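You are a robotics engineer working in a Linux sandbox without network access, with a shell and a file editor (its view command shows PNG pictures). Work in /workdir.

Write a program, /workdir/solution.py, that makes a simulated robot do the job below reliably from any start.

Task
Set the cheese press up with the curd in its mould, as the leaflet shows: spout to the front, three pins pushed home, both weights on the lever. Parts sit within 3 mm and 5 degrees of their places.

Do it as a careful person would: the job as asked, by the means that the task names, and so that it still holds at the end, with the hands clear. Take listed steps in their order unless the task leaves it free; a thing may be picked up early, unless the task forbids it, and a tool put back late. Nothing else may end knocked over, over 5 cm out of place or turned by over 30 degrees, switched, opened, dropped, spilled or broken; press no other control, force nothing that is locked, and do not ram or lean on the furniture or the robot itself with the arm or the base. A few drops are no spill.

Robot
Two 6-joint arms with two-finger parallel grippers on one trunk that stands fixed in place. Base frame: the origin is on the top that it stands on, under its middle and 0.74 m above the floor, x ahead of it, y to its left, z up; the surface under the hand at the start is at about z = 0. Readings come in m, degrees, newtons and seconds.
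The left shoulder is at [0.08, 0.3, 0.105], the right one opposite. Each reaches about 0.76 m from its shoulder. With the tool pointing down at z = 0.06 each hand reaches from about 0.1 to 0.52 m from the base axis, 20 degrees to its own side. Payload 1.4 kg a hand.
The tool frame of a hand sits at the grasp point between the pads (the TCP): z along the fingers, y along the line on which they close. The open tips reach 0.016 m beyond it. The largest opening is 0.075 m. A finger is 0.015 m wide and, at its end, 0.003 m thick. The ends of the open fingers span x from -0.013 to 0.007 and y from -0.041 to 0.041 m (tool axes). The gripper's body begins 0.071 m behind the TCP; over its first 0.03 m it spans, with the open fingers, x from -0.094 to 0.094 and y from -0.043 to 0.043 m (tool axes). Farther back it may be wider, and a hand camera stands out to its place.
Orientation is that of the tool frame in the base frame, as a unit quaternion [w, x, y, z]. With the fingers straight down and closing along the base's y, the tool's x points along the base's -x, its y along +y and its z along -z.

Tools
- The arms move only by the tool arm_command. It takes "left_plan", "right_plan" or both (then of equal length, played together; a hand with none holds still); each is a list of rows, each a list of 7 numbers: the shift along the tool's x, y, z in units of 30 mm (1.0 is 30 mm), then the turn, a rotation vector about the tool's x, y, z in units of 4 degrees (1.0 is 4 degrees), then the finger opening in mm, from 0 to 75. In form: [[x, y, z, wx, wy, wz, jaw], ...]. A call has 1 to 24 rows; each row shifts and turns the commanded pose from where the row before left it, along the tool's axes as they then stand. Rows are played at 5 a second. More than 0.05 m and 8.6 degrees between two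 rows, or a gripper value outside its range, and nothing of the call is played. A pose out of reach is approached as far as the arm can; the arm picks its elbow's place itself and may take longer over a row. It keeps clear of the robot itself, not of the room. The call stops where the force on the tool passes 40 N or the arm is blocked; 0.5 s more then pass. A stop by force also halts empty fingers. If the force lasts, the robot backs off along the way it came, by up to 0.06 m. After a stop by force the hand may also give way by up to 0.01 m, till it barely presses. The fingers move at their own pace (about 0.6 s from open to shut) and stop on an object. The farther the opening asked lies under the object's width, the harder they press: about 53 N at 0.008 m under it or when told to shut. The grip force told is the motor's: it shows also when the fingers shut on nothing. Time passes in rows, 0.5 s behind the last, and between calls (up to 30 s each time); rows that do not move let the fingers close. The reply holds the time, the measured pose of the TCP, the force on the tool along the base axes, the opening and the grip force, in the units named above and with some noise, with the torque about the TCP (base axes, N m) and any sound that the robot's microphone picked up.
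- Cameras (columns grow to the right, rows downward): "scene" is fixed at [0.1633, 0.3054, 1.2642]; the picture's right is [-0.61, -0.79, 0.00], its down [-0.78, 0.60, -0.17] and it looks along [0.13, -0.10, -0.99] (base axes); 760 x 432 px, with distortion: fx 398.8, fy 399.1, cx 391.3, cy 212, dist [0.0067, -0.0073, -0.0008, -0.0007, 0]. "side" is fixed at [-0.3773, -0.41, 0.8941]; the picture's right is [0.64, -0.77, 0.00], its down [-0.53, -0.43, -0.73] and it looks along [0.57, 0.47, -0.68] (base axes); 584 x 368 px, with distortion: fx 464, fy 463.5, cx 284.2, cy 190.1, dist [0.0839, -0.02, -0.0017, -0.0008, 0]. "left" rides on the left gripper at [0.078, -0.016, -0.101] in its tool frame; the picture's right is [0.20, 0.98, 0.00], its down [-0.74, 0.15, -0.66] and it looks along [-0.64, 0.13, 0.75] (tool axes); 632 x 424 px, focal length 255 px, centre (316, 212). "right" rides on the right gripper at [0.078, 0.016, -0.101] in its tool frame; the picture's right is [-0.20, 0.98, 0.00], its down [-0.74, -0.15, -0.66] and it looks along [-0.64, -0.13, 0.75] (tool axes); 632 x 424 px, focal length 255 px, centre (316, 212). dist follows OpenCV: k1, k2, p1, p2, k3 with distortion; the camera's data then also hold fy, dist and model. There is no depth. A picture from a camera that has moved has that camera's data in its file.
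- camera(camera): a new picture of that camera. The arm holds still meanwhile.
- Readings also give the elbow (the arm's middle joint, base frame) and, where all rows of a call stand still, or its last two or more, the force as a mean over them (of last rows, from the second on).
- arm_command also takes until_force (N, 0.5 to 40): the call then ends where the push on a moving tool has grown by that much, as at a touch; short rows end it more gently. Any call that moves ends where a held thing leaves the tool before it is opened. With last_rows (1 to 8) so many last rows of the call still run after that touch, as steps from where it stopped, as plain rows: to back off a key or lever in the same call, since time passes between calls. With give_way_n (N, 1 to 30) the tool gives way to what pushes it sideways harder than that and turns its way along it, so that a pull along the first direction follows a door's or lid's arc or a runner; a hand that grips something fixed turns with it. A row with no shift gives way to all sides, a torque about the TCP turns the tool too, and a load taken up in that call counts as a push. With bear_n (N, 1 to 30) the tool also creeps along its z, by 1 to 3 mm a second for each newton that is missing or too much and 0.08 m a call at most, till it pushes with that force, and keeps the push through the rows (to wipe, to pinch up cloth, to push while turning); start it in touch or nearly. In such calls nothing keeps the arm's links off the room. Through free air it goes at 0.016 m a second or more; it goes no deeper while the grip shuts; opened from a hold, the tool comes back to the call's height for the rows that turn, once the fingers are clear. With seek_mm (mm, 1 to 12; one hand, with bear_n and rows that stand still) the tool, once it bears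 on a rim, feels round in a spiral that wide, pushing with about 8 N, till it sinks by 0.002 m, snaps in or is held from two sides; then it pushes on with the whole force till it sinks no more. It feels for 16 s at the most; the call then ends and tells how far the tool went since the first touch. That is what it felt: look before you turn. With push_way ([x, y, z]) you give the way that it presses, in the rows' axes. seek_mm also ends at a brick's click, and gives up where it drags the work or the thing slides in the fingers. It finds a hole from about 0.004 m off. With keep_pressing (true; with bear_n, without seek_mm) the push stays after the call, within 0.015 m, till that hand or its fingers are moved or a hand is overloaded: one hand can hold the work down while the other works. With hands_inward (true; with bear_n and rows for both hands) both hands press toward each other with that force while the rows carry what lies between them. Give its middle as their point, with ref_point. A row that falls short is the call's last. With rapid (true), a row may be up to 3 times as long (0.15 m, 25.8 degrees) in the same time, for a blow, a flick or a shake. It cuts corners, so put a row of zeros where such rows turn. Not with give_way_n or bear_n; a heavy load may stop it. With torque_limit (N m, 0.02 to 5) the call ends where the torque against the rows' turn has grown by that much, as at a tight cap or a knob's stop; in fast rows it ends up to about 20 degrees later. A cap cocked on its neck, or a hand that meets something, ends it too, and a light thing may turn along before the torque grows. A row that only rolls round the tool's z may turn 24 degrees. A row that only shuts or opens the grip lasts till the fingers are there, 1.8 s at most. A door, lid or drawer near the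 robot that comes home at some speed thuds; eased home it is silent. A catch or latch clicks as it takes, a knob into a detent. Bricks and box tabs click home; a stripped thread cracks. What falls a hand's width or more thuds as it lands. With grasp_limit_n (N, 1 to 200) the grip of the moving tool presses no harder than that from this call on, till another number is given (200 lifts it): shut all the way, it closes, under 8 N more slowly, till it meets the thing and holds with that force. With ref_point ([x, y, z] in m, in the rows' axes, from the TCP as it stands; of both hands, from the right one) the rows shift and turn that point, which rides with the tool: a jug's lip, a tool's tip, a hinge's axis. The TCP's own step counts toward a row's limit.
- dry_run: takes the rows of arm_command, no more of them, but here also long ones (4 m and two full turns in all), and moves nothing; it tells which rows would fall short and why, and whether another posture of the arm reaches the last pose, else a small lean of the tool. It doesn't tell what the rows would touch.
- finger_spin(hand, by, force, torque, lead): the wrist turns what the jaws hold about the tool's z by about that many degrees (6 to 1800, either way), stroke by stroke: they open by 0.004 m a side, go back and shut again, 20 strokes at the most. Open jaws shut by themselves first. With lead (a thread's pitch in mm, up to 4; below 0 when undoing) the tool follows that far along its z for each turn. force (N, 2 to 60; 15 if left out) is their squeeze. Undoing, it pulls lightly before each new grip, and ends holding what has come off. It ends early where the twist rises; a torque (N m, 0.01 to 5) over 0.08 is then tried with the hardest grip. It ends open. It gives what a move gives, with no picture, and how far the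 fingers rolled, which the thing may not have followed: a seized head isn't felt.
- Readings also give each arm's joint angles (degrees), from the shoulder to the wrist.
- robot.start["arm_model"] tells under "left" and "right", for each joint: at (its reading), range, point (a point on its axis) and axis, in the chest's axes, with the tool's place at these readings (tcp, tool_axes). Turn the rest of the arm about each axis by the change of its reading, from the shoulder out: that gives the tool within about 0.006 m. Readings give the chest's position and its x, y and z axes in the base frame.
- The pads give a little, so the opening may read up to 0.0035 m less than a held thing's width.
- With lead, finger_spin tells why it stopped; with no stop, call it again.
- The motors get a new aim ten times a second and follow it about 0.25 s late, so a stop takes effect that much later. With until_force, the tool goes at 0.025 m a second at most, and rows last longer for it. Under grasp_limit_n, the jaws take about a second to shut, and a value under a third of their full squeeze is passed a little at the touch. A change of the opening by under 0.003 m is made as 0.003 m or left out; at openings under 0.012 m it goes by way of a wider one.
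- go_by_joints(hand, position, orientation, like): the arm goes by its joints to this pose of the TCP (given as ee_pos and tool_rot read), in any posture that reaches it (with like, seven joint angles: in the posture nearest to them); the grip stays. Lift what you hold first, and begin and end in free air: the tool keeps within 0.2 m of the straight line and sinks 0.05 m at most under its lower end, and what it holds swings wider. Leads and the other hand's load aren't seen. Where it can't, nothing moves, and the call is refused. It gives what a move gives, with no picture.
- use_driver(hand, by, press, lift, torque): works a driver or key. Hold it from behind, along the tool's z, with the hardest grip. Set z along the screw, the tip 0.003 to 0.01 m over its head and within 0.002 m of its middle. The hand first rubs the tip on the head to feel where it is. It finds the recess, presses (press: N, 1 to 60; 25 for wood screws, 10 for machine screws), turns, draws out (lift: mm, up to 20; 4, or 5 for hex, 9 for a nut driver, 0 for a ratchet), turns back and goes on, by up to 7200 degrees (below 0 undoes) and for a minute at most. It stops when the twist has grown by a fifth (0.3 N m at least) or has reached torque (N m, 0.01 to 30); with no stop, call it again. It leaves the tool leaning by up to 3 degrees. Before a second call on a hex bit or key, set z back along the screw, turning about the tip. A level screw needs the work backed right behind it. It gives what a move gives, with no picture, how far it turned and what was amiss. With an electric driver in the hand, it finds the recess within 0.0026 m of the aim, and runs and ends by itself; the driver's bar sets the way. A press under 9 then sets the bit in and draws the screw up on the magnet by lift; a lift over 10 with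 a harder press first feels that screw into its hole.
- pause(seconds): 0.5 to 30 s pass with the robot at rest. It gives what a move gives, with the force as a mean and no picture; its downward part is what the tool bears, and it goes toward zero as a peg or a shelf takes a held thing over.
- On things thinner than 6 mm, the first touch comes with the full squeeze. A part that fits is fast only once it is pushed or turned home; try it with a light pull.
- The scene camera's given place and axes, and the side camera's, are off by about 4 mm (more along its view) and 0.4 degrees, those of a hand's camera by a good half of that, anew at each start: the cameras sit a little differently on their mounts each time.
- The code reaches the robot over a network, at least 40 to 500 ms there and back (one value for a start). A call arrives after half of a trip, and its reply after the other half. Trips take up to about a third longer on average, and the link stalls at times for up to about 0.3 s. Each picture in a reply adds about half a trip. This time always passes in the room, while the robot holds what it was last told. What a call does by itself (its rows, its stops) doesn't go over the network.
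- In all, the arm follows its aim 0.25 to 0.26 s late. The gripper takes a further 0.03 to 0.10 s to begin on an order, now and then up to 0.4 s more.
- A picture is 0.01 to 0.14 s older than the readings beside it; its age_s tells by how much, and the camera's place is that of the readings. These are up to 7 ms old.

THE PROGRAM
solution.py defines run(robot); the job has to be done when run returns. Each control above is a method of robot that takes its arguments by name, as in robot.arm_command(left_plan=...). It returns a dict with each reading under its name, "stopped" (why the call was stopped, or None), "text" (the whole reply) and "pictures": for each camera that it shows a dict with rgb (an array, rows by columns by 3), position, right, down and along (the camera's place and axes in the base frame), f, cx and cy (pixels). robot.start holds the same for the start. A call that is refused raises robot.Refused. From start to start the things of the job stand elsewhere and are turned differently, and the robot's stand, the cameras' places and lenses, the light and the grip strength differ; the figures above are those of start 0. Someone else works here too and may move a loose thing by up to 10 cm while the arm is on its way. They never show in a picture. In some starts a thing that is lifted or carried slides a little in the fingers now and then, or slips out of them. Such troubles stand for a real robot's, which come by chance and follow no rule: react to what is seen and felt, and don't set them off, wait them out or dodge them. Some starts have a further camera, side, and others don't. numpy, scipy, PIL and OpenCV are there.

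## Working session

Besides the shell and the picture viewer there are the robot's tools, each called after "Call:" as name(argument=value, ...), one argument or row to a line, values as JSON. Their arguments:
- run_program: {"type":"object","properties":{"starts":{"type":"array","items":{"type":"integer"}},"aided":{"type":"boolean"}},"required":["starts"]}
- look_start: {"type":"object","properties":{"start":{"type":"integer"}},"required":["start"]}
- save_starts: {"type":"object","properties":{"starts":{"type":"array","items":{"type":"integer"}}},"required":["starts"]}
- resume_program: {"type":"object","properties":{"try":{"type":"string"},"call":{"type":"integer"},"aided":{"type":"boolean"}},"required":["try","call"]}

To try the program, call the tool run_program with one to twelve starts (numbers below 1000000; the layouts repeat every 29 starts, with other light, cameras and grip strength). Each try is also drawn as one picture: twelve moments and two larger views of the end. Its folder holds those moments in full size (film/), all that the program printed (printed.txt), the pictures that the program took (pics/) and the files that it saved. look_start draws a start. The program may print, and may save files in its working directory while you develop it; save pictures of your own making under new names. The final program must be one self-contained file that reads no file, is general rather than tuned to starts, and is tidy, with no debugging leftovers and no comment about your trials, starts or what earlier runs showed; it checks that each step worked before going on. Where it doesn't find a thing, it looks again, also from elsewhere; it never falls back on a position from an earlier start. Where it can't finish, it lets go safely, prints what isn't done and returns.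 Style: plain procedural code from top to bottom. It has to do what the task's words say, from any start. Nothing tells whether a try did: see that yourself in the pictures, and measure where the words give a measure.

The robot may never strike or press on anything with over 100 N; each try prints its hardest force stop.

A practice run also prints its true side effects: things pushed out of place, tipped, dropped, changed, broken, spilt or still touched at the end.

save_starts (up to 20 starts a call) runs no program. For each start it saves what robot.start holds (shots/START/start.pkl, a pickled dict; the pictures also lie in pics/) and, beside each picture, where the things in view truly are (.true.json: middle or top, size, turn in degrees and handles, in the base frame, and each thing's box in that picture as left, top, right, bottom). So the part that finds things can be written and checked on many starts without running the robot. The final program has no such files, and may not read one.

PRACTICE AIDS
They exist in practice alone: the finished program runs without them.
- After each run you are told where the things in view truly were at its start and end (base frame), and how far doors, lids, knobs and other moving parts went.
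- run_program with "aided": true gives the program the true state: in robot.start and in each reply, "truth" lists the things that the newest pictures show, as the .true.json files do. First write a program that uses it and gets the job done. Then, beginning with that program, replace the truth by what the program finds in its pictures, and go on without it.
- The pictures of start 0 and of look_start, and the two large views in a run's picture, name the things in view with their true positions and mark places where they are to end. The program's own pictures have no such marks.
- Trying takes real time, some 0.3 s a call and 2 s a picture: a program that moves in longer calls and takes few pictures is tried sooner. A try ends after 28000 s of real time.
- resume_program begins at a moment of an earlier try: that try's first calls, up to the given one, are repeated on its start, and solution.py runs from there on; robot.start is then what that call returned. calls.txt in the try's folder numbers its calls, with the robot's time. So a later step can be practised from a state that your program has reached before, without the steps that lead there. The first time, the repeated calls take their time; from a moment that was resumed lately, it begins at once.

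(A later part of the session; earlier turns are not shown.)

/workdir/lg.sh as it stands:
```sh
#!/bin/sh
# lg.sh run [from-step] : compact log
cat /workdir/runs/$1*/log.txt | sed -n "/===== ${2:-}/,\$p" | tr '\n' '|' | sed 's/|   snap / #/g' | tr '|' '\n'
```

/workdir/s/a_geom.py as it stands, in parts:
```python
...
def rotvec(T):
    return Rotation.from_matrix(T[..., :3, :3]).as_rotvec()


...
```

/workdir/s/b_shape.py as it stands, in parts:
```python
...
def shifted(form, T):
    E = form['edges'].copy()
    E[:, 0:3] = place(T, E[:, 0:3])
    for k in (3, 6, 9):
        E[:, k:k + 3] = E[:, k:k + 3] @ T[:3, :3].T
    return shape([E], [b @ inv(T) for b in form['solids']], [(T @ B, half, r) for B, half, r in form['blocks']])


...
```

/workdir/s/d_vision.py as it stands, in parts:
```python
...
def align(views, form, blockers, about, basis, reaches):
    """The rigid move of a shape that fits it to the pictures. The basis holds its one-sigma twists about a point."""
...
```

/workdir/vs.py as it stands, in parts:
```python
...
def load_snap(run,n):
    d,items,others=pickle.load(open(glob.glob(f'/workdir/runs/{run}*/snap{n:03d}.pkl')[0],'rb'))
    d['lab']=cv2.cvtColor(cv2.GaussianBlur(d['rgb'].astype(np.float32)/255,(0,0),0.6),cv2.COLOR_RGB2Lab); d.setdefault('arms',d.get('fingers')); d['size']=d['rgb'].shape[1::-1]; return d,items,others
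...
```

```bash
cd /workdir; cat > solution.py <<'E'
import cv2, numpy as np
def run(robot):
    ims=[]
    def shot():
        p=robot.camera(camera='left'); ims.append(p['pictures']['left']['rgb'][::-1,::-1,::-1][150:424,200:440])
        print(p['time'] if 'time' in p else '',[(t['centre'],t['tilt'],t['yaw']) for t in p['truth'] if t['name'][-5:] in ('mould',' curd',' tray')])
    for jaw in (53,53,56,56,59):
        r=robot.arm_command(left_plan=[[0,0,0,0,0,0,jaw]]); print(jaw,r['left_finger_gap'],r['left_finger_force'],r['stopped'])
        shot()
    cv2.imwrite('a.png',np.hstack(ims))
E
```

```text
(no output)
```

Call:
resume_program(
  try="021_start0",
  call=192,
  aided=true,
)

```text
start 0: the program ran to its end; ended at 383 s after 10 calls; force stops 0; side effects: none; picture: runs/024_start0/film.png
truly, at the start (base frame, m): steel whey tray middle [0.297, 0.536, 0.009], turned -91.0 degrees; white cheese mould middle [0.248, 0.358, 0.039], turned -102.0 degrees; fresh curd middle [0.37, 0.363, 0.035], turned 172.0 degrees; green follower middle [0.092, 0.008, 0.017], turned 178.0 degrees; oak cross beam middle [0.26, -0.101, 0.012], turned -89.0 degrees; red press pin middle [0.363, -0.074, 0.008], turned -97.0 degrees; red press pin middle [0.395, -0.142, 0.008], turned -93.0 degrees; red press pin middle [0.391, -0.188, 0.008], turned -93.0 degrees; beech plunger middle [0.547, 0.068, 0.037], turned 166.0 degrees; ash lever middle [0.534, -0.211, 0.028], turned -59.0 degrees; iron press weight middle [0.173, -0.23, 0.009], turned -59.0 degrees; iron press weight middle [0.345, -0.253, 0.009], turned 172.0 degrees; curd stand middle [0.384, 0.343, 0.003], turned -99.0 degrees; plunger stand middle [0.233, 0.135, 0.013], turned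 -90.0 degrees; cheese press leaflet middle [0.629, 0.438, 0.133], turned -97.0 degrees
truly, at the end (base frame, m): steel whey tray middle [0.344, 0.12, 0.031], turned -89.0 degrees; white cheese mould middle [0.356, 0.12, 0.065], turned -160.0 degrees; fresh curd middle [0.355, 0.121, 0.055], turned 138.0 degrees; green follower middle [0.092, 0.008, 0.017], turned 178.0 degrees; oak cross beam middle [0.26, -0.101, 0.012], turned -89.0 degrees; red press pin middle [0.363, -0.074, 0.008], turned -97.0 degrees; red press pin middle [0.395, -0.142, 0.008], turned -93.0 degrees; red press pin middle [0.391, -0.188, 0.008], turned -93.0 degrees; beech plunger middle [0.547, 0.068, 0.037], turned 166.0 degrees; ash lever middle [0.534, -0.211, 0.028], turned -59.0 degrees; iron press weight middle [0.173, -0.23, 0.009], turned -59.0 degrees; iron press weight middle [0.345, -0.253, 0.009], turned 172.0 degrees; plunger stand middle [0.233, 0.135, 0.013], turned -90.0 degrees; curd stand middle [0.384, 0.343, 0.003], turned -99.0 degrees; cheese press leaflet middle [0.629, 0.438, 0.133], turned -97.0 degrees
53 0.0536 0.1 None
 [([0.344, 0.12, 0.031], 0, -89.0), ([0.356, 0.12, 0.065], 0, -160.0), ([0.355, 0.121, 0.055], 0, 138.0)]
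53 0.0536 0.2 None
 [([0.344, 0.12, 0.031], 0, -89.0), ([0.356, 0.12, 0.065], 0, -160.0), ([0.355, 0.121, 0.055], 0, 138.0)]
56 0.0563 0.1 None
 [([0.344, 0.12, 0.031], 0, -89.0), ([0.356, 0.12, 0.065], 0, -160.0), ([0.355, 0.121, 0.055], 0, 138.0)]
56 0.0563 0.1 None
 [([0.344, 0.12, 0.031], 0, -89.0), ([0.356, 0.12, 0.065], 0, -160.0), ([0.355, 0.121, 0.055], 0, 138.0)]
59 0.0595 0.0 None
 [([0.344, 0.12, 0.031], 0, -89.0), ([0.356, 0.12, 0.065], 0, -160.0), ([0.355, 0.121, 0.055], 0, 138.0)]
```

```bash
cd /workdir; cat > solution.py <<'E'
import numpy as np, os
def run(robot):
    rng=np.random.default_rng(int.from_bytes(os.urandom(4),'little'))
    d=rng.uniform(-1.5,1.5,2)
    def shot():
        p=robot.camera(camera='left')
        print([(t['centre'],t['tilt'],t['yaw']) for t in p['truth'] if t['name'][-5:] in ('mould',' curd',' tray')])
    robot.arm_command(left_plan=[[d[0]/30,d[1]/30,0,0,0,0,0]]*1); shot()
    r=robot.arm_command(left_plan=[[0,0,0,0,0,0,53]]); print(d,r['left_finger_gap'],r['left_finger_force'],r['stopped'])
    shot()
E
```

```text
(no output)
```

Call:
resume_program(
  try="021_start0",
  call=192,
  aided=true,
)

```text
start 0: the program ran to its end; ended at 379 s after 4 calls; force stops 0; side effects: none; picture: runs/025_start0/film.png
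truly, at the start (base frame, m): steel whey tray middle [0.297, 0.536, 0.009], turned -91.0 degrees; white cheese mould middle [0.248, 0.358, 0.039], turned -102.0 degrees; fresh curd middle [0.37, 0.363, 0.035], turned 172.0 degrees; green follower middle [0.092, 0.008, 0.017], turned 178.0 degrees; oak cross beam middle [0.26, -0.101, 0.012], turned -89.0 degrees; red press pin middle [0.363, -0.074, 0.008], turned -97.0 degrees; red press pin middle [0.395, -0.142, 0.008], turned -93.0 degrees; red press pin middle [0.391, -0.188, 0.008], turned -93.0 degrees; beech plunger middle [0.547, 0.068, 0.037], turned 166.0 degrees; ash lever middle [0.534, -0.211, 0.028], turned -59.0 degrees; iron press weight middle [0.173, -0.23, 0.009], turned -59.0 degrees; iron press weight middle [0.345, -0.253, 0.009], turned 172.0 degrees; curd stand middle [0.384, 0.343, 0.003], turned -99.0 degrees; plunger stand middle [0.233, 0.135, 0.013], turned -90.0 degrees; cheese press leaflet middle [0.629, 0.438, 0.133], turned -97.0 degrees
truly, at the end (base frame, m): steel whey tray middle [0.345, 0.12, 0.031], turned -90.0 degrees; white cheese mould middle [0.358, 0.119, 0.065], turned -160.0 degrees; fresh curd middle [0.357, 0.118, 0.055], turned 132.0 degrees; green follower middle [0.092, 0.008, 0.017], turned 178.0 degrees; oak cross beam middle [0.26, -0.101, 0.012], turned -89.0 degrees; red press pin middle [0.363, -0.074, 0.008], turned -97.0 degrees; red press pin middle [0.395, -0.142, 0.008], turned -93.0 degrees; red press pin middle [0.391, -0.188, 0.008], turned -93.0 degrees; beech plunger middle [0.547, 0.068, 0.037], turned 166.0 degrees; ash lever middle [0.534, -0.211, 0.028], turned -59.0 degrees; iron press weight middle [0.173, -0.23, 0.009], turned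 -59.0 degrees; iron press weight middle [0.345, -0.253, 0.009], turned 172.0 degrees; plunger stand middle [0.233, 0.135, 0.013], turned -90.0 degrees; curd stand middle [0.384, 0.343, 0.003], turned -99.0 degrees; cheese press leaflet middle [0.629, 0.438, 0.133], turned -97.0 degrees
[([0.345, 0.12, 0.031], 0, -90.0), ([0.357, 0.121, 0.065], 0, -159.0), ([0.357, 0.122, 0.101], 1, 131.0)]
[ 1.36536473 -0.33334882] 0.0536 0.2 None
[([0.345, 0.12, 0.031], 0, -90.0), ([0.358, 0.119, 0.065], 0, -160.0), ([0.357, 0.118, 0.055], 0, 132.0)]
```

Call:
resume_program(
  try="021_start0",
  call=192,
  aided=true,
)

```text
start 0: the program ran to its end; ended at 379 s after 4 calls; force stops 0; side effects: none; picture: runs/026_start0/film.png
truly, at the start (base frame, m): steel whey tray middle [0.297, 0.536, 0.009], turned -91.0 degrees; white cheese mould middle [0.248, 0.358, 0.039], turned -102.0 degrees; fresh curd middle [0.37, 0.363, 0.035], turned 172.0 degrees; green follower middle [0.092, 0.008, 0.017], turned 178.0 degrees; oak cross beam middle [0.26, -0.101, 0.012], turned -89.0 degrees; red press pin middle [0.363, -0.074, 0.008], turned -97.0 degrees; red press pin middle [0.395, -0.142, 0.008], turned -93.0 degrees; red press pin middle [0.391, -0.188, 0.008], turned -93.0 degrees; beech plunger middle [0.547, 0.068, 0.037], turned 166.0 degrees; ash lever middle [0.534, -0.211, 0.028], turned -59.0 degrees; iron press weight middle [0.173, -0.23, 0.009], turned -59.0 degrees; iron press weight middle [0.345, -0.253, 0.009], turned 172.0 degrees; curd stand middle [0.384, 0.343, 0.003], turned -99.0 degrees; plunger stand middle [0.233, 0.135, 0.013], turned -90.0 degrees; cheese press leaflet middle [0.629, 0.438, 0.133], turned -97.0 degrees
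truly, at the end (base frame, m): steel whey tray middle [0.345, 0.119, 0.031], turned -88.0 degrees; white cheese mould middle [0.357, 0.12, 0.065], turned -153.0 degrees; fresh curd middle [0.356, 0.119, 0.055], turned 144.0 degrees; green follower middle [0.092, 0.008, 0.017], turned 178.0 degrees; oak cross beam middle [0.26, -0.101, 0.012], turned -89.0 degrees; red press pin middle [0.363, -0.074, 0.008], turned -97.0 degrees; red press pin middle [0.395, -0.142, 0.008], turned -93.0 degrees; red press pin middle [0.391, -0.188, 0.008], turned -93.0 degrees; beech plunger middle [0.547, 0.068, 0.037], turned 166.0 degrees; ash lever middle [0.534, -0.211, 0.028], turned -59.0 degrees; iron press weight middle [0.173, -0.23, 0.009], turned -59.0 degrees; iron press weight middle [0.345, -0.253, 0.009], turned 172.0 degrees; plunger stand middle [0.233, 0.135, 0.013], turned -90.0 degrees; curd stand middle [0.384, 0.343, 0.003], turned -99.0 degrees; cheese press leaflet middle [0.629, 0.438, 0.133], turned -97.0 degrees
[([0.345, 0.12, 0.031], 0, -90.0), ([0.357, 0.121, 0.065], 0, -159.0), ([0.36, 0.122, 0.102], 1, 131.0)]
[-0.4559828   1.26201749] 0.0536 0.0 None
[([0.345, 0.119, 0.031], 0, -88.0), ([0.357, 0.12, 0.065], 0, -153.0), ([0.356, 0.119, 0.055], 0, 144.0)]
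```

Call:
resume_program(
  try="021_start0",
  call=192,
  aided=true,
)

```text
start 0: the program ran to its end; ended at 379 s after 4 calls; force stops 0; side effects: none; picture: runs/027_start0/film.png
truly, at the start (base frame, m): steel whey tray middle [0.297, 0.536, 0.009], turned -91.0 degrees; white cheese mould middle [0.248, 0.358, 0.039], turned -102.0 degrees; fresh curd middle [0.37, 0.363, 0.035], turned 172.0 degrees; green follower middle [0.092, 0.008, 0.017], turned 178.0 degrees; oak cross beam middle [0.26, -0.101, 0.012], turned -89.0 degrees; red press pin middle [0.363, -0.074, 0.008], turned -97.0 degrees; red press pin middle [0.395, -0.142, 0.008], turned -93.0 degrees; red press pin middle [0.391, -0.188, 0.008], turned -93.0 degrees; beech plunger middle [0.547, 0.068, 0.037], turned 166.0 degrees; ash lever middle [0.534, -0.211, 0.028], turned -59.0 degrees; iron press weight middle [0.173, -0.23, 0.009], turned -59.0 degrees; iron press weight middle [0.345, -0.253, 0.009], turned 172.0 degrees; curd stand middle [0.384, 0.343, 0.003], turned -99.0 degrees; plunger stand middle [0.233, 0.135, 0.013], turned -90.0 degrees; cheese press leaflet middle [0.629, 0.438, 0.133], turned -97.0 degrees
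truly, at the end (base frame, m): steel whey tray middle [0.345, 0.121, 0.031], turned -91.0 degrees; white cheese mould middle [0.357, 0.122, 0.065], turned -169.0 degrees; fresh curd middle [0.358, 0.123, 0.055], turned 129.0 degrees; green follower middle [0.092, 0.008, 0.017], turned 178.0 degrees; oak cross beam middle [0.26, -0.101, 0.012], turned -89.0 degrees; red press pin middle [0.363, -0.074, 0.008], turned -97.0 degrees; red press pin middle [0.395, -0.142, 0.008], turned -93.0 degrees; red press pin middle [0.391, -0.188, 0.008], turned -93.0 degrees; beech plunger middle [0.547, 0.068, 0.037], turned 166.0 degrees; ash lever middle [0.534, -0.211, 0.028], turned -59.0 degrees; iron press weight middle [0.173, -0.23, 0.009], turned -59.0 degrees; iron press weight middle [0.345, -0.253, 0.009], turned 172.0 degrees; plunger stand middle [0.233, 0.135, 0.013], turned -90.0 degrees; curd stand middle [0.384, 0.343, 0.003], turned -99.0 degrees; cheese press leaflet middle [0.629, 0.438, 0.133], turned -97.0 degrees
[([0.345, 0.12, 0.031], 0, -90.0), ([0.357, 0.121, 0.065], 0, -159.0), ([0.359, 0.121, 0.102], 1, 131.0)]
[-0.88436923  0.29527072] 0.0536 0.2 None
[([0.345, 0.121, 0.031], 0, -91.0), ([0.357, 0.122, 0.065], 0, -169.0), ([0.358, 0.123, 0.055], 0, 129.0)]
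```

```bash
cd /workdir; ./lg.sh 021_start8 | grep '^=====\|^seated\|^onto\|^release\|^sunk' | cut -c1-110 | sed -n 1,32p
```

```text
===== tray
release -0.58 1.65
seated tray 0.75 1.97 0.20 E[10.6 -6.5 -0.4 y25.8] #18 #19
===== mould
onto 0.67 142 [-1.6 -0.5 -0.0 0.0 -0.0 -0.0] E[11.0 -6.9 -0.0 y25.8] #22
onto 0.69 316 [0.1 0.5 -0.6 -0.0 -0.1 0.1] E[11.1 -6.4 -0.7 y25.9] #24 #25
onto 0.69 316 [0.1 0.1 -0.1 0.0 -0.1 -0.1] E[11.1 -6.3 -0.8 y25.7] #28 #29
onto 0.68 310 [0.1 0.0 0.0 0.0 -0.0 -0.1] E[11.2 -6.3 -0.8 y25.6] #32 #33
onto 0.68 314 [0.0 0.0 0.0 0.0 -0.0 0.1] E[11.3 -6.3 -0.7 y25.7] #36 #37
onto 0.68 309 [0.0 -0.0 -0.0 0.0 -0.0 -0.1] E[11.3 -6.3 -0.7 y25.7] #40 #41
onto 0.70 317 [-0.1 -0.0 0.0 0.0 -0.0 0.0] E[11.2 -6.3 -0.7 y25.7] #44 #45
onto 0.70 319 [0.2 -0.2 -0.1 -0.0 -0.0 0.1] E[11.3 -6.5 -0.8 y25.8] #48 #49
onto 0.71 322 [0.1 0.0 0.0 -0.0 -0.0 -0.0] E[11.4 -6.5 -0.8 y25.8] #52 #53
onto 0.71 321 [0.0 0.0 0.0 -0.0 -0.0 -0.0] E[11.5 -6.4 -0.8 y25.7] #56 #57
onto 0.70 319 [-0.0 0.0 0.1 -0.0 -0.0 0.0] E[11.4 -6.4 -0.7 y25.7] #60 #61
onto 0.69 311 [0.1 -0.1 -0.0 -0.0 -0.0 0.0] E[11.5 -6.5 -0.8 y25.7] #64 #65
onto 0.70 314 [0.0 -0.0 -0.0 -0.0 -0.0 0.1] E[11.5 -6.5 -0.8 y25.8] #68 #69
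onto 0.70 316 [-0.1 0.0 0.0 -0.0 -0.0 0.0] E[11.4 -6.5 -0.8 y25.8] #72 #73
onto 0.67 310 [-0.0 0.0 0.0 -0.0 -0.0 -0.0] E[11.3 -6.5 -0.7 y25.8] #76 #77
onto 0.71 328 [0.0 -0.0 -0.0 -0.0 0.0 0.2] E[11.4 -6.6 -0.8 y25.9] #80 #81
release 1.41 0.42
onto 0.73 256 [-0.1 0.1 -0.0 0.0 -0.0 0.0] E[11.3 -6.5 -0.8 y26.0] #84 #85
seated mould 0.88 1.27 0.33 E[12.6 -0.2 0.2] #86 #87
===== curd
onto 0.75 117 [1.1 -0.6 0.4 0.0 0.0 -0.0] E[13.2 -0.1 -0.2] #90
onto 0.79 207 [-0.4 0.2 1.0 -0.1 0.0 -0.0] E[12.8 0.1 0.7] #92 #93
onto 0.75 199 [-0.1 0.1 0.1 -0.0 0.0 -0.0] E[12.6 0.2 0.9] #96 #97
onto 0.79 209 [-0.0 -0.0 -0.1 -0.0 -0.0 -0.0] E[12.6 0.2 0.8] #100 #101
onto 0.75 196 [-0.1 -0.1 -0.0 -0.0 -0.0 -0.0] E[12.6 0.2 0.8] #104 #105
onto 0.75 197 [-0.0 -0.0 0.1 -0.0 -0.0 -0.0] E[12.5 0.1 0.8] #108 #109
onto 0.77 205 [0.0 0.1 0.0 -0.0 -0.0 0.0] E[12.5 0.2 0.9] #112 #113
onto 0.73 189 [-0.0 0.1 -0.0 -0.0 -0.0 -0.0] E[12.5 0.3 0.9] #116 #117
```

```bash
cd /workdir; export OMP_NUM_THREADS=1; ./lg.sh 021_start8 tray | sed -n 1,14p | cut -c1-140;  python3 vs.py v/a.png 021_start8 330 4 1 2 4 18 && echo ok; sed -n 1,50p s/h_find.py
```

```text
===== tray
grip tray left 0.91 False 20.00 [54.6 -6.6 23.9]
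travel left 28.00 2 75 0
found 0.80 280 [2.3 -1.1 0.0 -0.1 0.1 -0.3] E[20.0 -3.8 0.1 y25.0] #1
near 0.72 500 [-0.2 -0.3 -0.5 0.1 -0.1 -1.4] E[19.5 -3.9 -0.4 y23.7]
shut 1.20 49.60 [-0.4 -1.0 -0.4 0.2 -0.2 -0.1]
in hand 0.84 282 1.20 [0.9 0.6 -1.0 0.2 -0.2 0.3] E[19.3 -3.6 0.5 y25.2] #2
travel left 20.00 10 58 6
sight left 0.78 98 4.10 [-0.2 -1.5 1.9 0.0 -0.5 -0.4]
in hand 0.81 273 1.20 [5.8 -1.2 -1.8 -2.2 -0.1 -6.1] E[10.2 -8.5 -1.9 y32.5] #3
view from right 48 0.81
travel right 28.00 12 87 0
sight left 0.76 94 3.84 [0.1 0.1 -0.0 0.0 -0.0 0.0]
sight right 0.89 354 3.77 [-0.1 -0.2 -0.6 -0.2 -0.1 -0.2]
ok
# ---------------------------------------------------------------- finding things

def colour_maps(view):
    """For each material, how much each pixel looks like it rather than like the table."""
    if 'maps' not in view:
        lab = view['lab']
        red, yellow = lab[..., 1] / (lab[..., 0] + 16), lab[..., 2] / (lab[..., 0] + 16)
        black = likeness(lab, np.array(BLACK))
        table = soft((-0.24 - yellow) / 0.1) * (1 - black)
        maps = np.array([likeness(lab, np.array(stuff)) * (1 - table) for stuff in range(TABLE)] + [table])
        maps[BLACK] = black * soft((0.1 - red) / 0.06)
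        maps[DARK] = np.maximum(soft((45 - lab[..., 0]) / 10) * soft((red - 0.06) / 0.06), 0.7 * black)
        maps[CREAM] *= soft((yellow + 0.01) / 0.07) * soft((0.05 - np.abs(red + 0.03)) / 0.04)
        maps[METAL] = maps[PALE] * soft((0.1 - yellow) / 0.07)
        maps[PALE] *= soft((0.03 - yellow) / 0.07)
        view['maps'] = maps
    return view['maps']


def colour_at(view, stuff, X):
    u, v = np.moveaxis(np.rint(pixels(view, place(inv(view['T']), X))).astype(int), -1, 0)
    inside = (u >= 0) & (u < view['size'][0]) & (v >= 0) & (v < view['size'][1])
    return colour_maps(view)[stuff, v * inside, u * inside] * inside


def outline_merits(view, E, T, blur=1.0):
    """For a shape's edge points at the poses T: which are outline, how far the picture shows the material inside
    and the table outside of them, and points that lie behind the outside."""
    eye = view['T'][:3, 3]
    own_eye = place(inv(T), eye)[..., None, :]
    X, out, outline, _ = contour(E, own_eye)
    gap = out * np.maximum(1.4 * np.linalg.norm(X - own_eye, axis=-1, keepdims=True) / view['f'][0], 1.5 * MM)
    inner, outer, stuff = place(T, X - gap), place(T, X + (1 + blur) * gap), E[:, 14].astype(int)
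    around = colour_at(view, TABLE, place(T, X + out * 18 * MM))
    beside = np.maximum(colour_at(view, TABLE, outer), (0.3 + 0.6 * around) * (1 - colour_at(view, stuff, outer)))
    return outline, colour_at(view, stuff, inner) * beside, eye + 1.4 * (outer - eye)


def outline_score(view, form, T, blockers):
    """How well the picture shows a shape at T, from 0 to 1, and which of its edge points stand out against the table."""
    counted, merit, behind = outline_merits(view, form['edges'], T)
    counted &= ~hidden(view['T'][:3, 3], behind, shifted(form, T)['solids'])
    shown = counted & ~hidden(view['T'][:3, 3], behind, blockers)
    return merit[shown].sum() / max(shown.sum(), 0.45 * counted.sum(), 1), counted


def overlap(sort, T, rival):
    blocks = [(rival['T'] @ B, half, corner) for B, half, corner in KINDS[rival['kind']]['shape']['blocks']]
    return np.mean(distances(place(T, KINDS[sort]['balls'][:, :3]), 0.0, blocks) < -1 * MM) > 0.15
```

View /workdir/v/a.png

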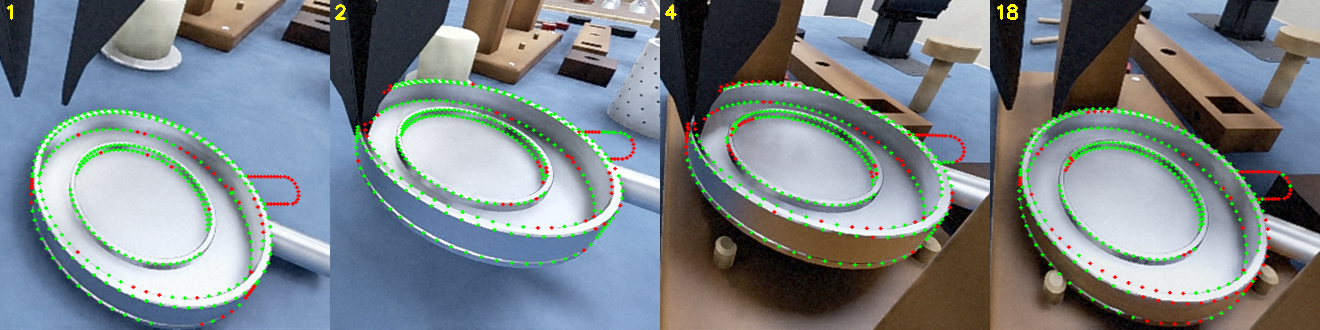

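```bash
cd /workdir; export OMP_NUM_THREADS=1; cat > t10.py <<'E'
exec(open('vs.py').read().split("if __name__")[0])
for run,ns in (('021_start8',(1,2,3,4,5,18,19)),('020_start0',(1,2,3,4,5)),('020_start8',(1,2,5)),('021_start0',(1,5))):
  for n in ns:
    v,it,ot=load_snap(run,n); T=it[0][1]; bl=[p for k,P in ot for p in shifted(KINDS[k]['shape'],P)['solids']]; t0=time.time(); fits=[]
    for turn in range(0,360,10):
        P=T@rz(turn); f=align([v],shifted(SPOUT,P),bl+shifted(KINDS['tray']['shape'],P)['solids'],T[:3,3],np.radians(4)*np.r_[0,0,0,T[:3,2]][:,None],(16,7,4))
        fits.append((round(f['share'],2),int(f['count']),int(round(np.degrees(rotvec(inv(T)@f['move']@P)[2])))))
    fits.sort(key=lambda f:-f[0]*min(f[1]/20,1)); b=fits[0]; o=[f for f in fits if abs(f[2]-b[2])>6][:2]
    print(run,n,it[0][0],*[tuple(map(float,x)) for x in [b]+o],round(time.time()-t0,1))
E
python3 t10.py; ./lg.sh 021_start8 mould | grep '^feed\|^line\|^entered\|^in hand\|====' | cut -c1-110 | sed -n 1,36p
```

```text
021_start8 1 tray (0.67, 18.0, -27.0) (0.37, 7.0, 121.0) (0.31, 8.0, -17.0) 0.5
021_start8 2 tray (0.69, 25.0, -27.0) (0.75, 9.0, 67.0) (0.67, 8.0, 41.0) 0.5
021_start8 3 tray (0.67, 10.0, -32.0) (0.48, 13.0, 0.0) (0.53, 8.0, 23.0) 0.6
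021_start8 4 tray (0.78, 14.0, -25.0) (0.5, 9.0, 80.0) (0.53, 8.0, 31.0) 0.6
021_start8 5 tray (0.83, 29.0, -29.0) (0.57, 24.0, -11.0) (0.55, 17.0, -11.0) 0.6
021_start8 18 tray (0.88, 15.0, -26.0) (0.86, 12.0, -33.0) (0.67, 12.0, 11.0) 0.6
021_start8 19 tray (1.0, 22.0, -28.0) (0.5, 14.0, -13.0) (0.47, 14.0, -13.0) 0.6
020_start0 1 tray (0.94, 16.0, 0.0) (0.53, 8.0, 14.0) (0.67, 6.0, 8.0) 0.6
020_start0 2 tray (0.8, 16.0, 0.0) (0.8, 4.0, 176.0) (0.36, 8.0, 13.0) 0.6
020_start0 3 tray (1.0, 9.0, -5.0) (0.53, 8.0, 14.0) (0.62, 5.0, -13.0) 0.6
020_start0 4 tray (0.91, 10.0, -3.0) (0.35, 8.0, 120.0) (0.4, 6.0, 15.0) 0.7
020_start0 5 tray (0.29, 14.0, 0.0) (0.44, 8.0, -106.0) (0.44, 7.0, 112.0) 0.6
020_start8 1 tray (0.74, 26.0, -30.0) (0.44, 7.0, -54.0) (0.35, 7.0, -14.0) 0.6
020_start8 2 tray (0.85, 11.0, -36.0) (0.53, 10.0, 98.0) (0.56, 9.0, 40.0) 0.6
020_start8 5 tray (0.71, 25.0, -36.0) (0.58, 18.0, -17.0) (0.91, 10.0, -147.0) 0.6
021_start0 1 tray (0.89, 8.0, -4.0) (0.64, 9.0, 13.0) (0.75, 6.0, 5.0) 0.5
021_start0 5 tray (0.34, 17.0, 0.0) (0.42, 8.0, -107.0) (0.39, 7.0, 110.0) 0.6
===== mould
in hand 0.93 201 65.10 [-0.3 -0.2 0.5 -0.1 0.3 0.1] E[12.6 0.1 1.0] #21
in hand 0.81 172 65.10 [-0.0 0.2 -0.4 0.1 -0.3 -0.1] E[11.5 -1.1 1.1] #23
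in hand 0.83 284 65.10 [-0.1 -0.0 0.2 0.0 0.0 -0.0] E[11.9 -0.7 -0.0] #26 #27
in hand 0.81 273 65.10 [-0.1 -0.0 0.2 -0.0 0.1 0.0] E[12.6 -0.0 0.0] #30 #31
line up 6.74 0.89 [0.7 -0.6 0.0 0.0 0.2 0.0]
in hand 0.84 291 65.10 [-0.1 -0.0 0.0 -0.0 -0.0 0.0] E[12.5 -0.3 -0.1] #34 #35
line up 5.60 0.94 [0.4 -0.8 0.0 0.0 0.1 0.2]
in hand 0.83 287 65.10 [0.0 -0.0 -0.0 -0.0 -0.0 0.0] E[12.2 0.1 -0.2] #38 #39
line up 6.47 1.52 [0.3 -1.4 0.0 -0.1 0.3 -0.3]
in hand 0.85 296 65.10 [0.1 -0.0 -0.0 0.0 0.1 -0.0] E[12.9 -0.2 -0.2] #42 #43
line up 7.44 0.81 [-0.0 -0.7 0.0 -0.2 0.2 0.1]
feed -1.00 2.97 4.67 [2.5 2.8 -0.1 0.7 -0.7 -0.2] [2.2 1.0 4.6] None
in hand 0.79 265 65.10 [-0.7 -0.1 -0.3 -0.3 5.5 0.2] E[12.6 -0.5 0.5] #46 #47
entered 3.24 4.61
in hand 0.83 280 65.10 [-0.0 -0.0 0.1 -0.1 0.3 0.0] E[13.0 -0.4 0.4] #50 #51
line up 7.07 0.90 [-0.0 -0.8 0.0 -0.1 0.2 -0.0]
in hand 0.80 274 65.10 [-0.0 -0.1 0.1 -0.0 0.1 0.0] E[12.3 -0.1 -0.5] #54 #55
line up 6.19 0.60 [0.1 -0.6 -0.0 0.1 -0.1 -0.0]
in hand 0.83 280 65.10 [0.0 0.0 -0.1 0.0 -0.1 -0.0] E[13.1 -0.3 -0.4] #58 #59
line up 6.30 0.73 [-0.0 -0.7 -0.0 0.1 0.1 0.1]
in hand 0.82 280 65.10 [-0.1 -0.0 0.1 -0.0 -0.0 0.0] E[12.9 -0.4 -0.5] #62 #63
line up 6.17 0.91 [-0.1 -0.8 0.0 -0.0 0.2 0.1]
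feed -1.00 3.36 3.67 [1.6 2.4 -0.1 0.7 -0.5 -0.0] [0.2 0.5 2.7] None
in hand 0.74 243 65.10 [-0.6 0.2 -0.0 -0.0 4.5 -0.1] E[12.5 -0.4 -0.0] #66 #67
entered 3.69 3.37
in hand 0.75 244 65.10 [-0.2 -0.1 -0.3 -0.2 0.7 0.1] E[13.1 -0.8 0.4] #70 #71
line up 6.08 1.52 [-0.8 0.1 0.1 -0.6 0.8 -0.1]
in hand 0.78 253 65.10 [0.0 0.0 0.1 -0.1 0.3 0.0] E[12.1 -0.6 -0.1] #74 #75
line up 5.59 0.25 [0.2 -0.1 0.0 -0.0 0.3 0.2]
feed -1.00 0.95 0.61 [0.0 0.5 -0.0 0.1 0.1 0.2] [-0.2 1.3 1.3] None
feed -2.95 0.85 1.69 [0.4 1.3 -0.0 0.4 0.0 0.2] [0.1 1.1 3.4] None
in hand 0.70 228 65.10 [-0.3 0.1 -0.2 0.1 0.1 -0.1] E[12.9 0.2 0.5] #78 #79
entered 1.12 1.28
feed -1.00 1.70 1.99 [0.2 1.7 -0.0 0.3 -0.3 0.3] [1.4 0.4 1.4] None
feed -2.30 1.40 2.00 [0.3 1.6 -0.0 0.4 -0.2 0.3] [-0.4 -0.6 3.0] None
```

```bash
cd /workdir; ./lg.sh 021_start8 'left pin' | grep -v '^sight' | cut -c1-120 | sed -n 1,62p
```

```text
===== left pin
grip pin right 0.50 False 20.00 [-30.8 0.0 11.6]
travel left 28.00 2 71 0
travel right 28.00 9 57 0
found 0.93 95 [0.7 -0.5 0.0 0.1 -0.0 -0.1] E[12.5 -1.7 -0.2 y-0.6] #181
near 0.81 177 [0.0 0.1 0.0 0.1 -0.1 0.3] E[12.5 -1.5 -0.1 y-0.3]
shut 15.20 49.50 [-0.2 0.0 -0.5 -0.1 0.1 0.1]
in hand 0.85 84 15.20 [-1.4 -0.4 -0.9 0.8 -0.8 -0.6] E[12.5 0.2 0.0 y-0.4] #182
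travel right 28.00 9 42 5
in hand 0.82 79 15.20 [-0.1 0.0 0.1 -0.2 0.3 0.1] E[14.1 -0.7 0.2 y-0.6] #183
in hand 0.82 78 15.20 [0.1 -0.0 -0.0 0.0 -0.2 -0.0] E[13.7 -0.2 -0.2 y-0.5] #184
in hand 0.70 71 15.20 [1.7 0.4 -1.8 -0.1 2.1 0.1] E[14.8 -1.0 4.2 y-0.4] #185
line up 50.89 4.47 [-0.3 -1.1 1.7 -0.3 -2.3 -0.0]
in hand 0.68 70 15.20 [-1.0 -0.2 1.1 0.2 -1.5 -0.0] E[13.5 -0.3 1.3 y-0.1] #186
line up 52.15 3.12 [0.3 -0.7 -1.2 -0.2 1.7 0.3]
in hand 0.75 76 15.20 [0.5 0.1 -0.4 -0.1 0.7 0.1] E[14.1 -0.9 2.8 y0.0] #187
line up 50.56 2.66 [-0.2 -1.7 -0.0 -0.2 -1.0 -0.6]
in hand 0.67 69 15.20 [-0.4 -0.1 0.3 0.0 -0.7 -0.1] E[14.0 -0.6 1.3 y-0.2] #188
line up 53.72 2.57 [0.2 0.2 -1.5 -0.2 0.9 0.2]
feed 43.72 48.64 3.52 [0.3 -0.4 -1.6 -0.1 1.7 0.1] [-3.6 -1.4 0.8] None
feed 43.50 48.77 3.75 [0.3 -0.4 -1.7 -0.1 1.8 0.1] [-3.5 -2.9 -0.4] None
feed 38.77 48.08 4.66 [0.5 -0.9 -1.6 -0.1 2.7 0.1] [-6.2 -1.8 1.1] None
in hand 0.72 70 15.20 [-0.1 -0.0 0.1 0.0 -0.1 0.1] E[13.8 -0.7 1.6 y-0.1] #189
entered 48.92 4.44
in hand 0.74 72 15.20 [0.1 0.1 0.0 -0.0 0.0 -0.0] E[13.9 -0.4 1.3 y-0.7] #190
line up 48.80 2.76 [-0.1 -2.3 -0.2 0.0 -0.5 -0.3]
in hand 0.68 71 15.20 [-0.3 -0.0 0.1 -0.0 -0.2 -0.0] E[13.8 -0.4 1.0 y-0.2] #191
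line up 52.86 1.51 [0.0 -0.6 -1.2 -0.4 0.2 0.2]
in hand 0.69 72 15.20 [0.3 0.0 -0.4 0.0 0.4 0.1] E[14.1 -0.2 1.7 y-0.6] #192
line up 51.58 3.86 [-0.1 -0.4 3.0 0.4 -0.7 -0.2]
in hand 0.71 75 15.20 [-0.2 -0.1 0.3 0.0 -0.4 0.1] E[13.4 -0.5 1.0 y-0.4] #193
line up 52.28 1.68 [0.1 -0.7 -1.1 -0.2 0.4 0.0]
feed 43.50 45.30 1.23 [0.1 -0.9 -0.0 -0.0 0.3 -0.2] [-0.4 -4.0 -0.8] None
feed 41.70 42.80 1.10 [0.0 -1.0 0.3 -0.1 0.2 -0.1] [0.6 0.9 1.2] None
in hand 0.70 63 15.20 [0.2 0.1 -0.1 0.0 0.1 -0.1] E[14.6 -0.0 1.2 y-0.6] #194
entered 41.07 1.47
feed 31.07 32.08 0.63 [0.0 -0.4 0.5 0.3 0.2 -0.1] [0.8 1.3 -0.1] None
feed 21.08 22.59 0.77 [0.0 -0.3 0.7 0.4 0.2 -0.1] [-0.5 -3.1 -1.9] None
feed 11.59 12.63 0.60 [0.1 -0.3 0.6 0.4 0.3 -0.1] [-0.9 -2.1 -0.5] None
feed 1.63 3.49 0.92 [-0.0 -0.6 0.6 0.3 -0.0 -0.1] [0.2 3.0 3.9] None
feed -3 -0.42 0.89 [0.1 -0.7 0.7 0.4 0.4 0.0] [-2.7 -3.7 -0.9] None
feed -5.58 -0.98 1.31 [0.1 -1.0 0.9 0.3 0.8 -0.0] [-5.6 -3.5 -0.5] None
feed -7.60 -1.29 1.44 [0.2 -1.2 0.9 0.5 1.0 -0.0] [-6.6 -2.3 1.0] None
feed -9.31 -1.59 1.52 [0.2 -1.4 0.7 0.5 1.3 0.1] [-7.6 -2.8 2.6] None
feed -10.71 -1.81 1.76 [0.3 -1.4 0.4 0.3 1.5 0.2] [-7.3 -3.1 2.8] None
feed -11.90 -1.92 2.15 [0.3 -1.6 0.3 0.5 1.8 0.2] [-8.4 -3.1 1.7] None
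feed -12.92 -1.89 2.25 [0.3 -1.6 0.3 0.5 1.9 0.2] [-8.8 -2.0 3.2] None
in hand 0.45 13 15.20 [-0.5 -0.0 1.1 -0.3 -0.0 -0.2] E[13.6 -0.3 -2.8 y0.1] #195
pushed 10 -0.90 None
feed -3 1.59 3.62 [0.3 0.7 -1.7 0.5 1.4 0.7] [-1.0 3.5 4.5] None
feed -7.59 0.67 4.12 [0.4 0.4 -1.8 0.4 1.9 0.5] [-5.1 -2.2 1.4] None
feed -11.27 0.04 4.56 [0.5 -0.2 -2.0 0.5 2.3 0.5] [-9.0 -2.4 2.2] None
feed -14.31 -0.07 5.53 [0.7 -0.4 -2.0 0.5 3.1 0.5] [-9.3 -2.8 1.9] None
feed -17.07 -0.50 6.23 [0.7 -0.6 -2.3 0.7 3.5 0.6] [-8.3 4.2 9.4] None
in hand 0.38 10 15.20 [0.3 0.0 0.0 0.0 0.2 -0.1] E[13.8 -0.2 -3.7 y0.4] #196
SETBACK the pin is not in the fingers as it was taken
in hand 0.32 8 15.20 [0.3 0.0 0.0 0.0 0.2 -0.1] E[13.9 -0.2 -4.0 y0.4] #197
in hand 0.33 9 15.20 [0.2 -0.2 -0.0 0.1 0.1 -0.0] E[13.8 -0.2 -3.5 y0.4] #198
SETBACK the pin is not in the fingers as it was taken
in hand 0.48 10 15.20 [0.2 -0.3 -0.1 0.2 0.1 -0.0] E[13.8 -0.1 -3.5 y0.5] #199
in hand 0.45 10 15.20 [-0.0 0.1 0.0 -0.0 0.0 -0.1] E[13.8 -0.1 -3.4 y0.5] #200
view from left 3 4.63
```

```bash
cd /workdir; ./lg.sh 021_start8 'left pin' | grep -v '^sight' | cut -c1-120 | awk '/===== right pin/{f=1} f' | sed -n 1,12p; echo ...; ./lg.sh 021_start8 'lever pin' | cut -c1-120 | sed -n 1,14p; ./lg.sh 021_start8 'left pin' | grep -v '^sight' | cut -c1-120 | awk '/===== right pin/{exit} 1' | tail -14
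```

```text
===== right pin
grip pin right 0.65 False 25.00 [-31.6 0.0 12.0]
travel left 28.00 2 87 0
travel right 28.00 6 88 2
SETBACK the right arm was stopped: stopped in row 2 (right hand): the force on the tool passed its limit at 40 N (the re
grip pin right 0.65 False 25.00 [-31.6 0.0 12.0]
travel right 28.00 6 91 4
found 0.91 97 [-0.5 -0.7 -0.4 -0.0 -0.1 0.2] E[11.0 -2.2 -0.4 y-0.5] #211
near 0.73 153 [0.6 0.2 -0.5 0.0 -0.1 0.6] E[11.6 -2.0 -0.9 y0.2]
shut 15.20 50.50 [-0.2 -0.7 -0.5 -0.2 0.3 0.1]
in hand 0.78 57 15.20 [-1.4 -0.8 -1.3 0.2 0.3 -0.4] E[11.7 -2.2 -0.2 y-0.6] #212
travel right 28.00 12 37 15
...
===== lever pin
grip pin right 0.62 True 0.00 [-27.0 0.0 11.0]
travel left 28.00 2 70 0
travel right 28.00 8 45 2
found 0.00 0 [0.0 0.0 0.0 -0.0 0.0 0.0] E[9.8 0.7 -0.6 y2.2] #301
SETBACK the pin is not where it was seen
search pin 0.83 [365.2 -119.3 8.0]
SETBACK no grip on the pin
SETBACK no grip on the pin
SETBACK no grip on the pin
SETBACK no grip on the pin
SETBACK no grip on the pin
SETBACK no grip on the pin
travel right 28.00 2 86 0
feed -9.54 -0.76 3.33 [0.3 -1.0 -1.4 -0.3 1.7 0.6] [-14.6 -0.3 9.0] None
feed -11.76 -1.43 3.84 [0.4 -1.0 -1.6 -0.2 2.0 0.4] [-17.3 -4.6 8.5] None
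in hand 0.63 37 15.20 [-0.3 0.1 -0.4 -0.2 0.5 -0.1] E[13.1 -0.4 -1.2 y0.2] #203 #204
pushed 10 -0.40 None
feed -3 2.09 2.07 [0.2 0.4 -0.4 -0.1 1.1 0.8] [-10.1 2.3 10.2] None
feed -8.09 0.92 2.51 [0.2 -0.2 -0.9 0.1 1.4 0.8] [-14.5 -1.9 8.9] None
feed -12.01 0.47 3.78 [0.5 0.2 -0.9 1.0 2.6 -0.4] [-20.1 -5.2 11.1] None
feed -15.48 0.08 4.97 [0.6 0.5 -1.3 1.6 3.2 -1.2] [-29.5 -23.5 5.0] None
feed -16.92 3.95 5.08 [0.8 2.9 -0.0 2.6 4.1 -1.2] [-4.0 -1.4 4.1] stopped in row 2 (right hand): the force on the tool p
in hand 0.72 34 15.20 [-0.3 -0.6 -0.6 0.3 1.2 -0.3] E[13.9 0.9 -1.4 y-0.6] #205 #206
pushed 16 -0.18 None
in hand 0.69 38 15.20 [-0.5 -0.4 -0.1 0.1 0.8 -0.1] E[13.7 1.0 -0.7 y-1.2] #207 #208
release -0.05 2.14
seated left pin 0.68 0.81 1.57 E[14.1 0.4 0.1 y-0.9] #209 #210
```

```bash
cd /workdir; cat s/f_plan.py
```

```text
# ---------------------------------------------------------------- keeping clear of things

FINGER_BALLS = MM * np.array([(x, r + splay, z, r) for z, r, splay, far, n in (
    (14.5, 1.5, 0, -6, 3), (8, 2, 0, -11, 3), (1, 2.4, 0, -16, 3), (-7, 2.9, 0, -22, 4), (-16, 3.7, 0, -30, 4), (-26, 5.8, 0, -40, 4),
    (-38, 8, 1, -52, 4), (-50, 10, 2, -66, 4), (-62, 11, 2, -90, 5)) for x in np.linspace(7 - r, far + r, n)])
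PLATE_BALLS = MM * np.array([(x, y, -81, 11) for x in np.linspace(-84, -4, 5) for y in (-33, -11, 11, 33) if abs(y) > 20 or x in (-84, -4)])
LINK_BALLS = ((1, (0, 0, 0.12), (0, 0, 0.264), 3, 0.05), (2, (0.04, 0, 0.05), (0.245, 0, 0.06), 6, 0.037), (3, (0.065, 0, -0.07), (0.065, 0, -0.07), 1, 0.04),
              (6, (-0.044, 0, -0.11), (-0.044, 0, -0.2), 4, 0.034))
LINK_BOXES = ((0, (-65, 65, -60, 60, -105, 55)), (1, (-45, 45, -50, 50, 0, 305)), (2, (0, 280, -38, 38, 10, 100)), (3, (-30, 105, -38, 38, -110, 30)),
              (6, (0, 104, -34, 34, -130, -94)))
FINGERS, LINKS, FAR = 2 * len(FINGER_BALLS), sum(n for *_, n, _ in LINK_BALLS), 0.04


def arm_balls(arm, q, jaw, load=None):
    """Centres and radii of balls that cover the arm, fingers first, for each set of joint readings."""
    F, s = true_frames(arm, q), SIDE[arm['hand']]
    gap = np.zeros(q.shape[:-1] + (1, 3))
    gap[..., 0, 1] = jaw * MM / 2
    finger = FINGER_BALLS[:, :3] + gap
    camera = MM * np.array([(86, -16 * s, -110, 19)] + [(x, -0.2 * x * s, -112, 8) for x in (0, 16, 32, 48, 62)])
    rigid = np.vstack([PLATE_BALLS, camera] + ([] if load is None else [load]))
    P = [place(F[6], finger), place(F[6], finger * (1, -1, 1)), place(F[6], rigid[:, :3])]
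    P += [place(F[k], np.linspace(a, b, n)) for k, a, b, n, _ in LINK_BALLS]
    return np.concatenate(P, -2), np.concatenate([FINGER_BALLS[:, 3]] * 2 + [rigid[:, 3]] + [[r] * n for *_, n, r in LINK_BALLS])


def distances(P, r, blocks):
    """How far each ball is from the nearest block, up to FAR."""
    flat = P.reshape(-1, 3)
    radii = np.broadcast_to(r, P.shape[:-1]).ravel()
    reach = radii + FAR
    out = np.full(len(flat), FAR)
    for B, half, corner in blocks:
        extent = np.abs(B[:3, :3]) @ half
        near = np.flatnonzero(np.abs(flat[:, 1] - B[1, 3]) < extent[1] + reach)
        near = near[(np.abs(flat[near] - B[:3, 3]) < extent + reach[near, None]).all(1)]
        Q = np.abs((flat[near] - B[:3, 3]) @ B[:3, :3]) - half + (corner, corner, 0)
        side = np.hypot(np.maximum(Q[:, 0], 0), np.maximum(Q[:, 1], 0)) + np.minimum(Q[:, :2].max(1), 0) - corner
        d = np.hypot(np.maximum(side, 0), np.maximum(Q[:, 2], 0)) + np.minimum(np.maximum(side, Q[:, 2]), 0)
        out[near] = np.minimum(out[near], d - radii[near])
    return out.reshape(P.shape[:-1])


def ball_gaps(arm, q, jaw, blocks, load=None):
    """How far each ball of the arm is from the blocks, the table and its own shoulder. The fingertips are given some grace."""
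    P, r = arm_balls(arm, q, jaw, load)
    y = 300 * SIDE[arm['hand']]
    d = np.minimum(distances(P, r, blocks), P[..., 2] - r)
    d[..., :-LINKS] = np.minimum(d[..., :-LINKS], distances(P[..., :-LINKS, :], r[:-LINKS], block(0, 120, y - 60, y + 60, 0, 165, 60)['blocks']))
    return d + np.maximum(9 * MM - 1.4 * r, 0) * (np.arange(len(r)) < FINGERS)


def clearance(arm, q, jaw, blocks, load=None):
    return ball_gaps(arm, q, jaw, blocks, load).min(-1)


def obstacles(job, without=()):
    blocks = list(job['fixtures'])
    for thing in job['things']:
        if thing['T'] is not None and thing['state'] != 'held' and not any(thing is other for other in without):
            blocks += [(thing['T'] @ B, half, r) for B, half, r in KINDS[thing['kind']]['shape']['blocks']]
    return blocks


def ease(arm, T, jaw, blocks):
    """How easily the arm takes paths of tool poses: 1 is ample, below 0 is not at all."""
    q = joints_for(arm, T)
    reach = np.minimum(joint_room(q).min(-1) / 10, 1)
    room, able = np.zeros(reach.shape), reach > 0
    if able.any():
        room[able] = np.minimum((clearance(arm, q[able], np.broadcast_to(jaw, able.shape)[able][:, None], blocks).min(-1) - 3 * MM) / (12 * MM), 1)
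    twist = np.nan_to_num(((q[..., 0, 4] - 90) / 250) ** 2 + (q[..., 0, 5] / 400) ** 2)
    return np.where(able & (room > 0), 0.6 * np.minimum(reach, room) + 0.2 * (reach + room) * (1 - twist), -1)


def other(job, arm):
    return job['arms']['right' if arm['hand'] == 'left' else 'left']


def arm_blocks(arm):
    """Blocks that cover an arm and what it holds."""
    P, r = arm_balls(arm, arm['q'], arm['gap'])
    n = len(FINGER_BALLS)
    spots = [(P[i], r[i] + 15 * MM) for i in np.r_[1, 14, 22, 26, 30, 33, n + np.array([1, 14, 22, 26, 30, 33]), len(r) - 20, len(r) - 17, len(r) - 14:len(r)]]
    blocks = [(pose(p), np.full(3, radius), radius) for p, radius in spots]
    if arm['holds']:
        blocks += [(tool(arm) @ arm['grip'] @ B, half, corner) for B, half, corner in KINDS[arm['holds']['kind']]['shape']['blocks']]
    return blocks


def carried(arm):
    """Balls of the held thing in the tool frame."""
    if not arm['holds']:
        return None
    balls = KINDS[arm['holds']['kind']]['balls']
    return np.c_[place(arm['grip'], balls[:, :3]), balls[:, 3]]


def gentle(arm):
    """Whether the arm holds something soft, and so only lightly."""
    return bool(arm['holds']) and KINDS[arm['holds']['kind']]['squeeze'] < 10


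def surroundings(job, arm):
    """The arm's opening, what it has to keep clear of, and its load."""
    return arm['gap'] if arm['holds'] else max(arm['gap'], arm['jaw']), obstacles(job) + arm_blocks(other(job, arm)), carried(arm)


def way_check(job, arm, ends, margin):
    """A function that tells what share of a straight move of the joints is free. Only what is tight at an end may be tight near it."""
    around = surroundings(job, arm)
    at_ends = ball_gaps(arm, ends, *around)
    axis, least = (arm['grip'][:3, 2], np.cos(np.radians(18))) if gentle(arm) else (-UP, np.cos(np.radians(65)))
    least = min(least, (true_frames(arm, ends)[6][:, 2, :3] @ axis).min() - 0.05)

    def free(a, b):
        q = np.linspace(a, b, int(np.abs((b - a) * (1, 1, 1, 0.6, 0.6, 0.6)).max() / 1.5) + 2)
        away = np.abs((q[:, None] - ends) * (1, 1, 1, 0.6, 0.6, 0.3)).max(2)[..., None]
        needed = np.minimum((np.minimum(at_ends, 0.6 * margin) - 2 * MM + 0.04 * margin * away).min(1), margin)
        good = (ball_gaps(arm, q, *around) >= needed).all(1) & (true_frames(arm, q)[6][:, 2, :3] @ axis >= least)
        return 1.0 if good.all() else max(np.argmin(good) - 2, 0) / len(q)
    return free


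def waypoints(arm, ends, rng):
    """Random joint readings between the ends, first near the straight way and then ever farther from it."""
    A, B = true_frames(arm, ends)[6]
    for i in range(250):
        s, spread = np.clip(rng.uniform(-0.3, 1.3), 0, 1), rng.uniform(0.1, 1) * min(0.4 + i / 30, 1)
        q = joints_for(arm, nudged(nudged(A, s * offset(B, A)), spread * (rng.normal(size=6) * (0.09, 0.09, 0.04, 0.1, 0.1, 0.5) + (0, 0, 0.04, 0, 0, 0))))
        if i % 3 == 2 or joint_room(q[None])[0] < 2:
            q = ends[0] + s * (ends[1] - ends[0]) + 45 * spread * (rng.normal(size=6) * 0.7 - (0, 0.5, 0.2, 0, 0, 0))
        yield np.clip(q, LOWEST + (2, 2, 32, 2, 22, 2), HIGHEST - 2)


def search_way(arm, ends, free, rng):
    """Grows a tree of free moves from either end until the two meet, then cuts the corners."""
    trees = [[[ends[0]]], [[ends[1]]]]
    for i, aim in enumerate(waypoints(arm, ends, rng)):
        grown = []
        for tree in trees[::1 if i % 2 else -1]:
            branch = min(tree, key=lambda b: np.abs(b[-1] - aim).sum())
            share = free(branch[-1], aim)
            if share > 0:
                aim = branch[-1] + share * (aim - branch[-1])
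                tree.append(branch + [aim])
                grown.append(share)
        if len(grown) == 2 and grown[1] == 1:
            break
    else:
        return None
    path = trees[0][-1] + trees[1][-1][-2::-1]
    for _ in range(25):
        i, j = np.sort(rng.integers(0, len(path) - 1, 2))
        a, b = (path[k] + rng.uniform() * (path[k + 1] - path[k]) for k in (i, j))
        if i < j and free(a, b) == 1:
            path = path[:i + 1] + [a, b] + path[j + 1:]


def route(job, arm, goal, margin):
    """Joint readings that lead to the goal with this margin, or None. A load takes the shortest and lowest of several ways."""
    ends, rng = np.array([arm['q'], goal]), np.random.default_rng(1)
    free = way_check(job, arm, ends, margin)
    if free(*ends) == 1:
        return ends
    paths = [search_way(arm, ends, free, rng)]
    if paths[0] is None or not arm['holds']:
        return paths[0]
    paths += [search_way(arm, ends, free, rng) for _ in range(4)]
    tools = [(link_frames(arm['hand'], path)[6][:, :3, 3], path) for path in paths if path is not None]
    return min(tools, key=lambda t: np.linalg.norm(np.diff(t[0], axis=0), axis=1).sum() + 2 * t[0][:, 2].max())[1]
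```

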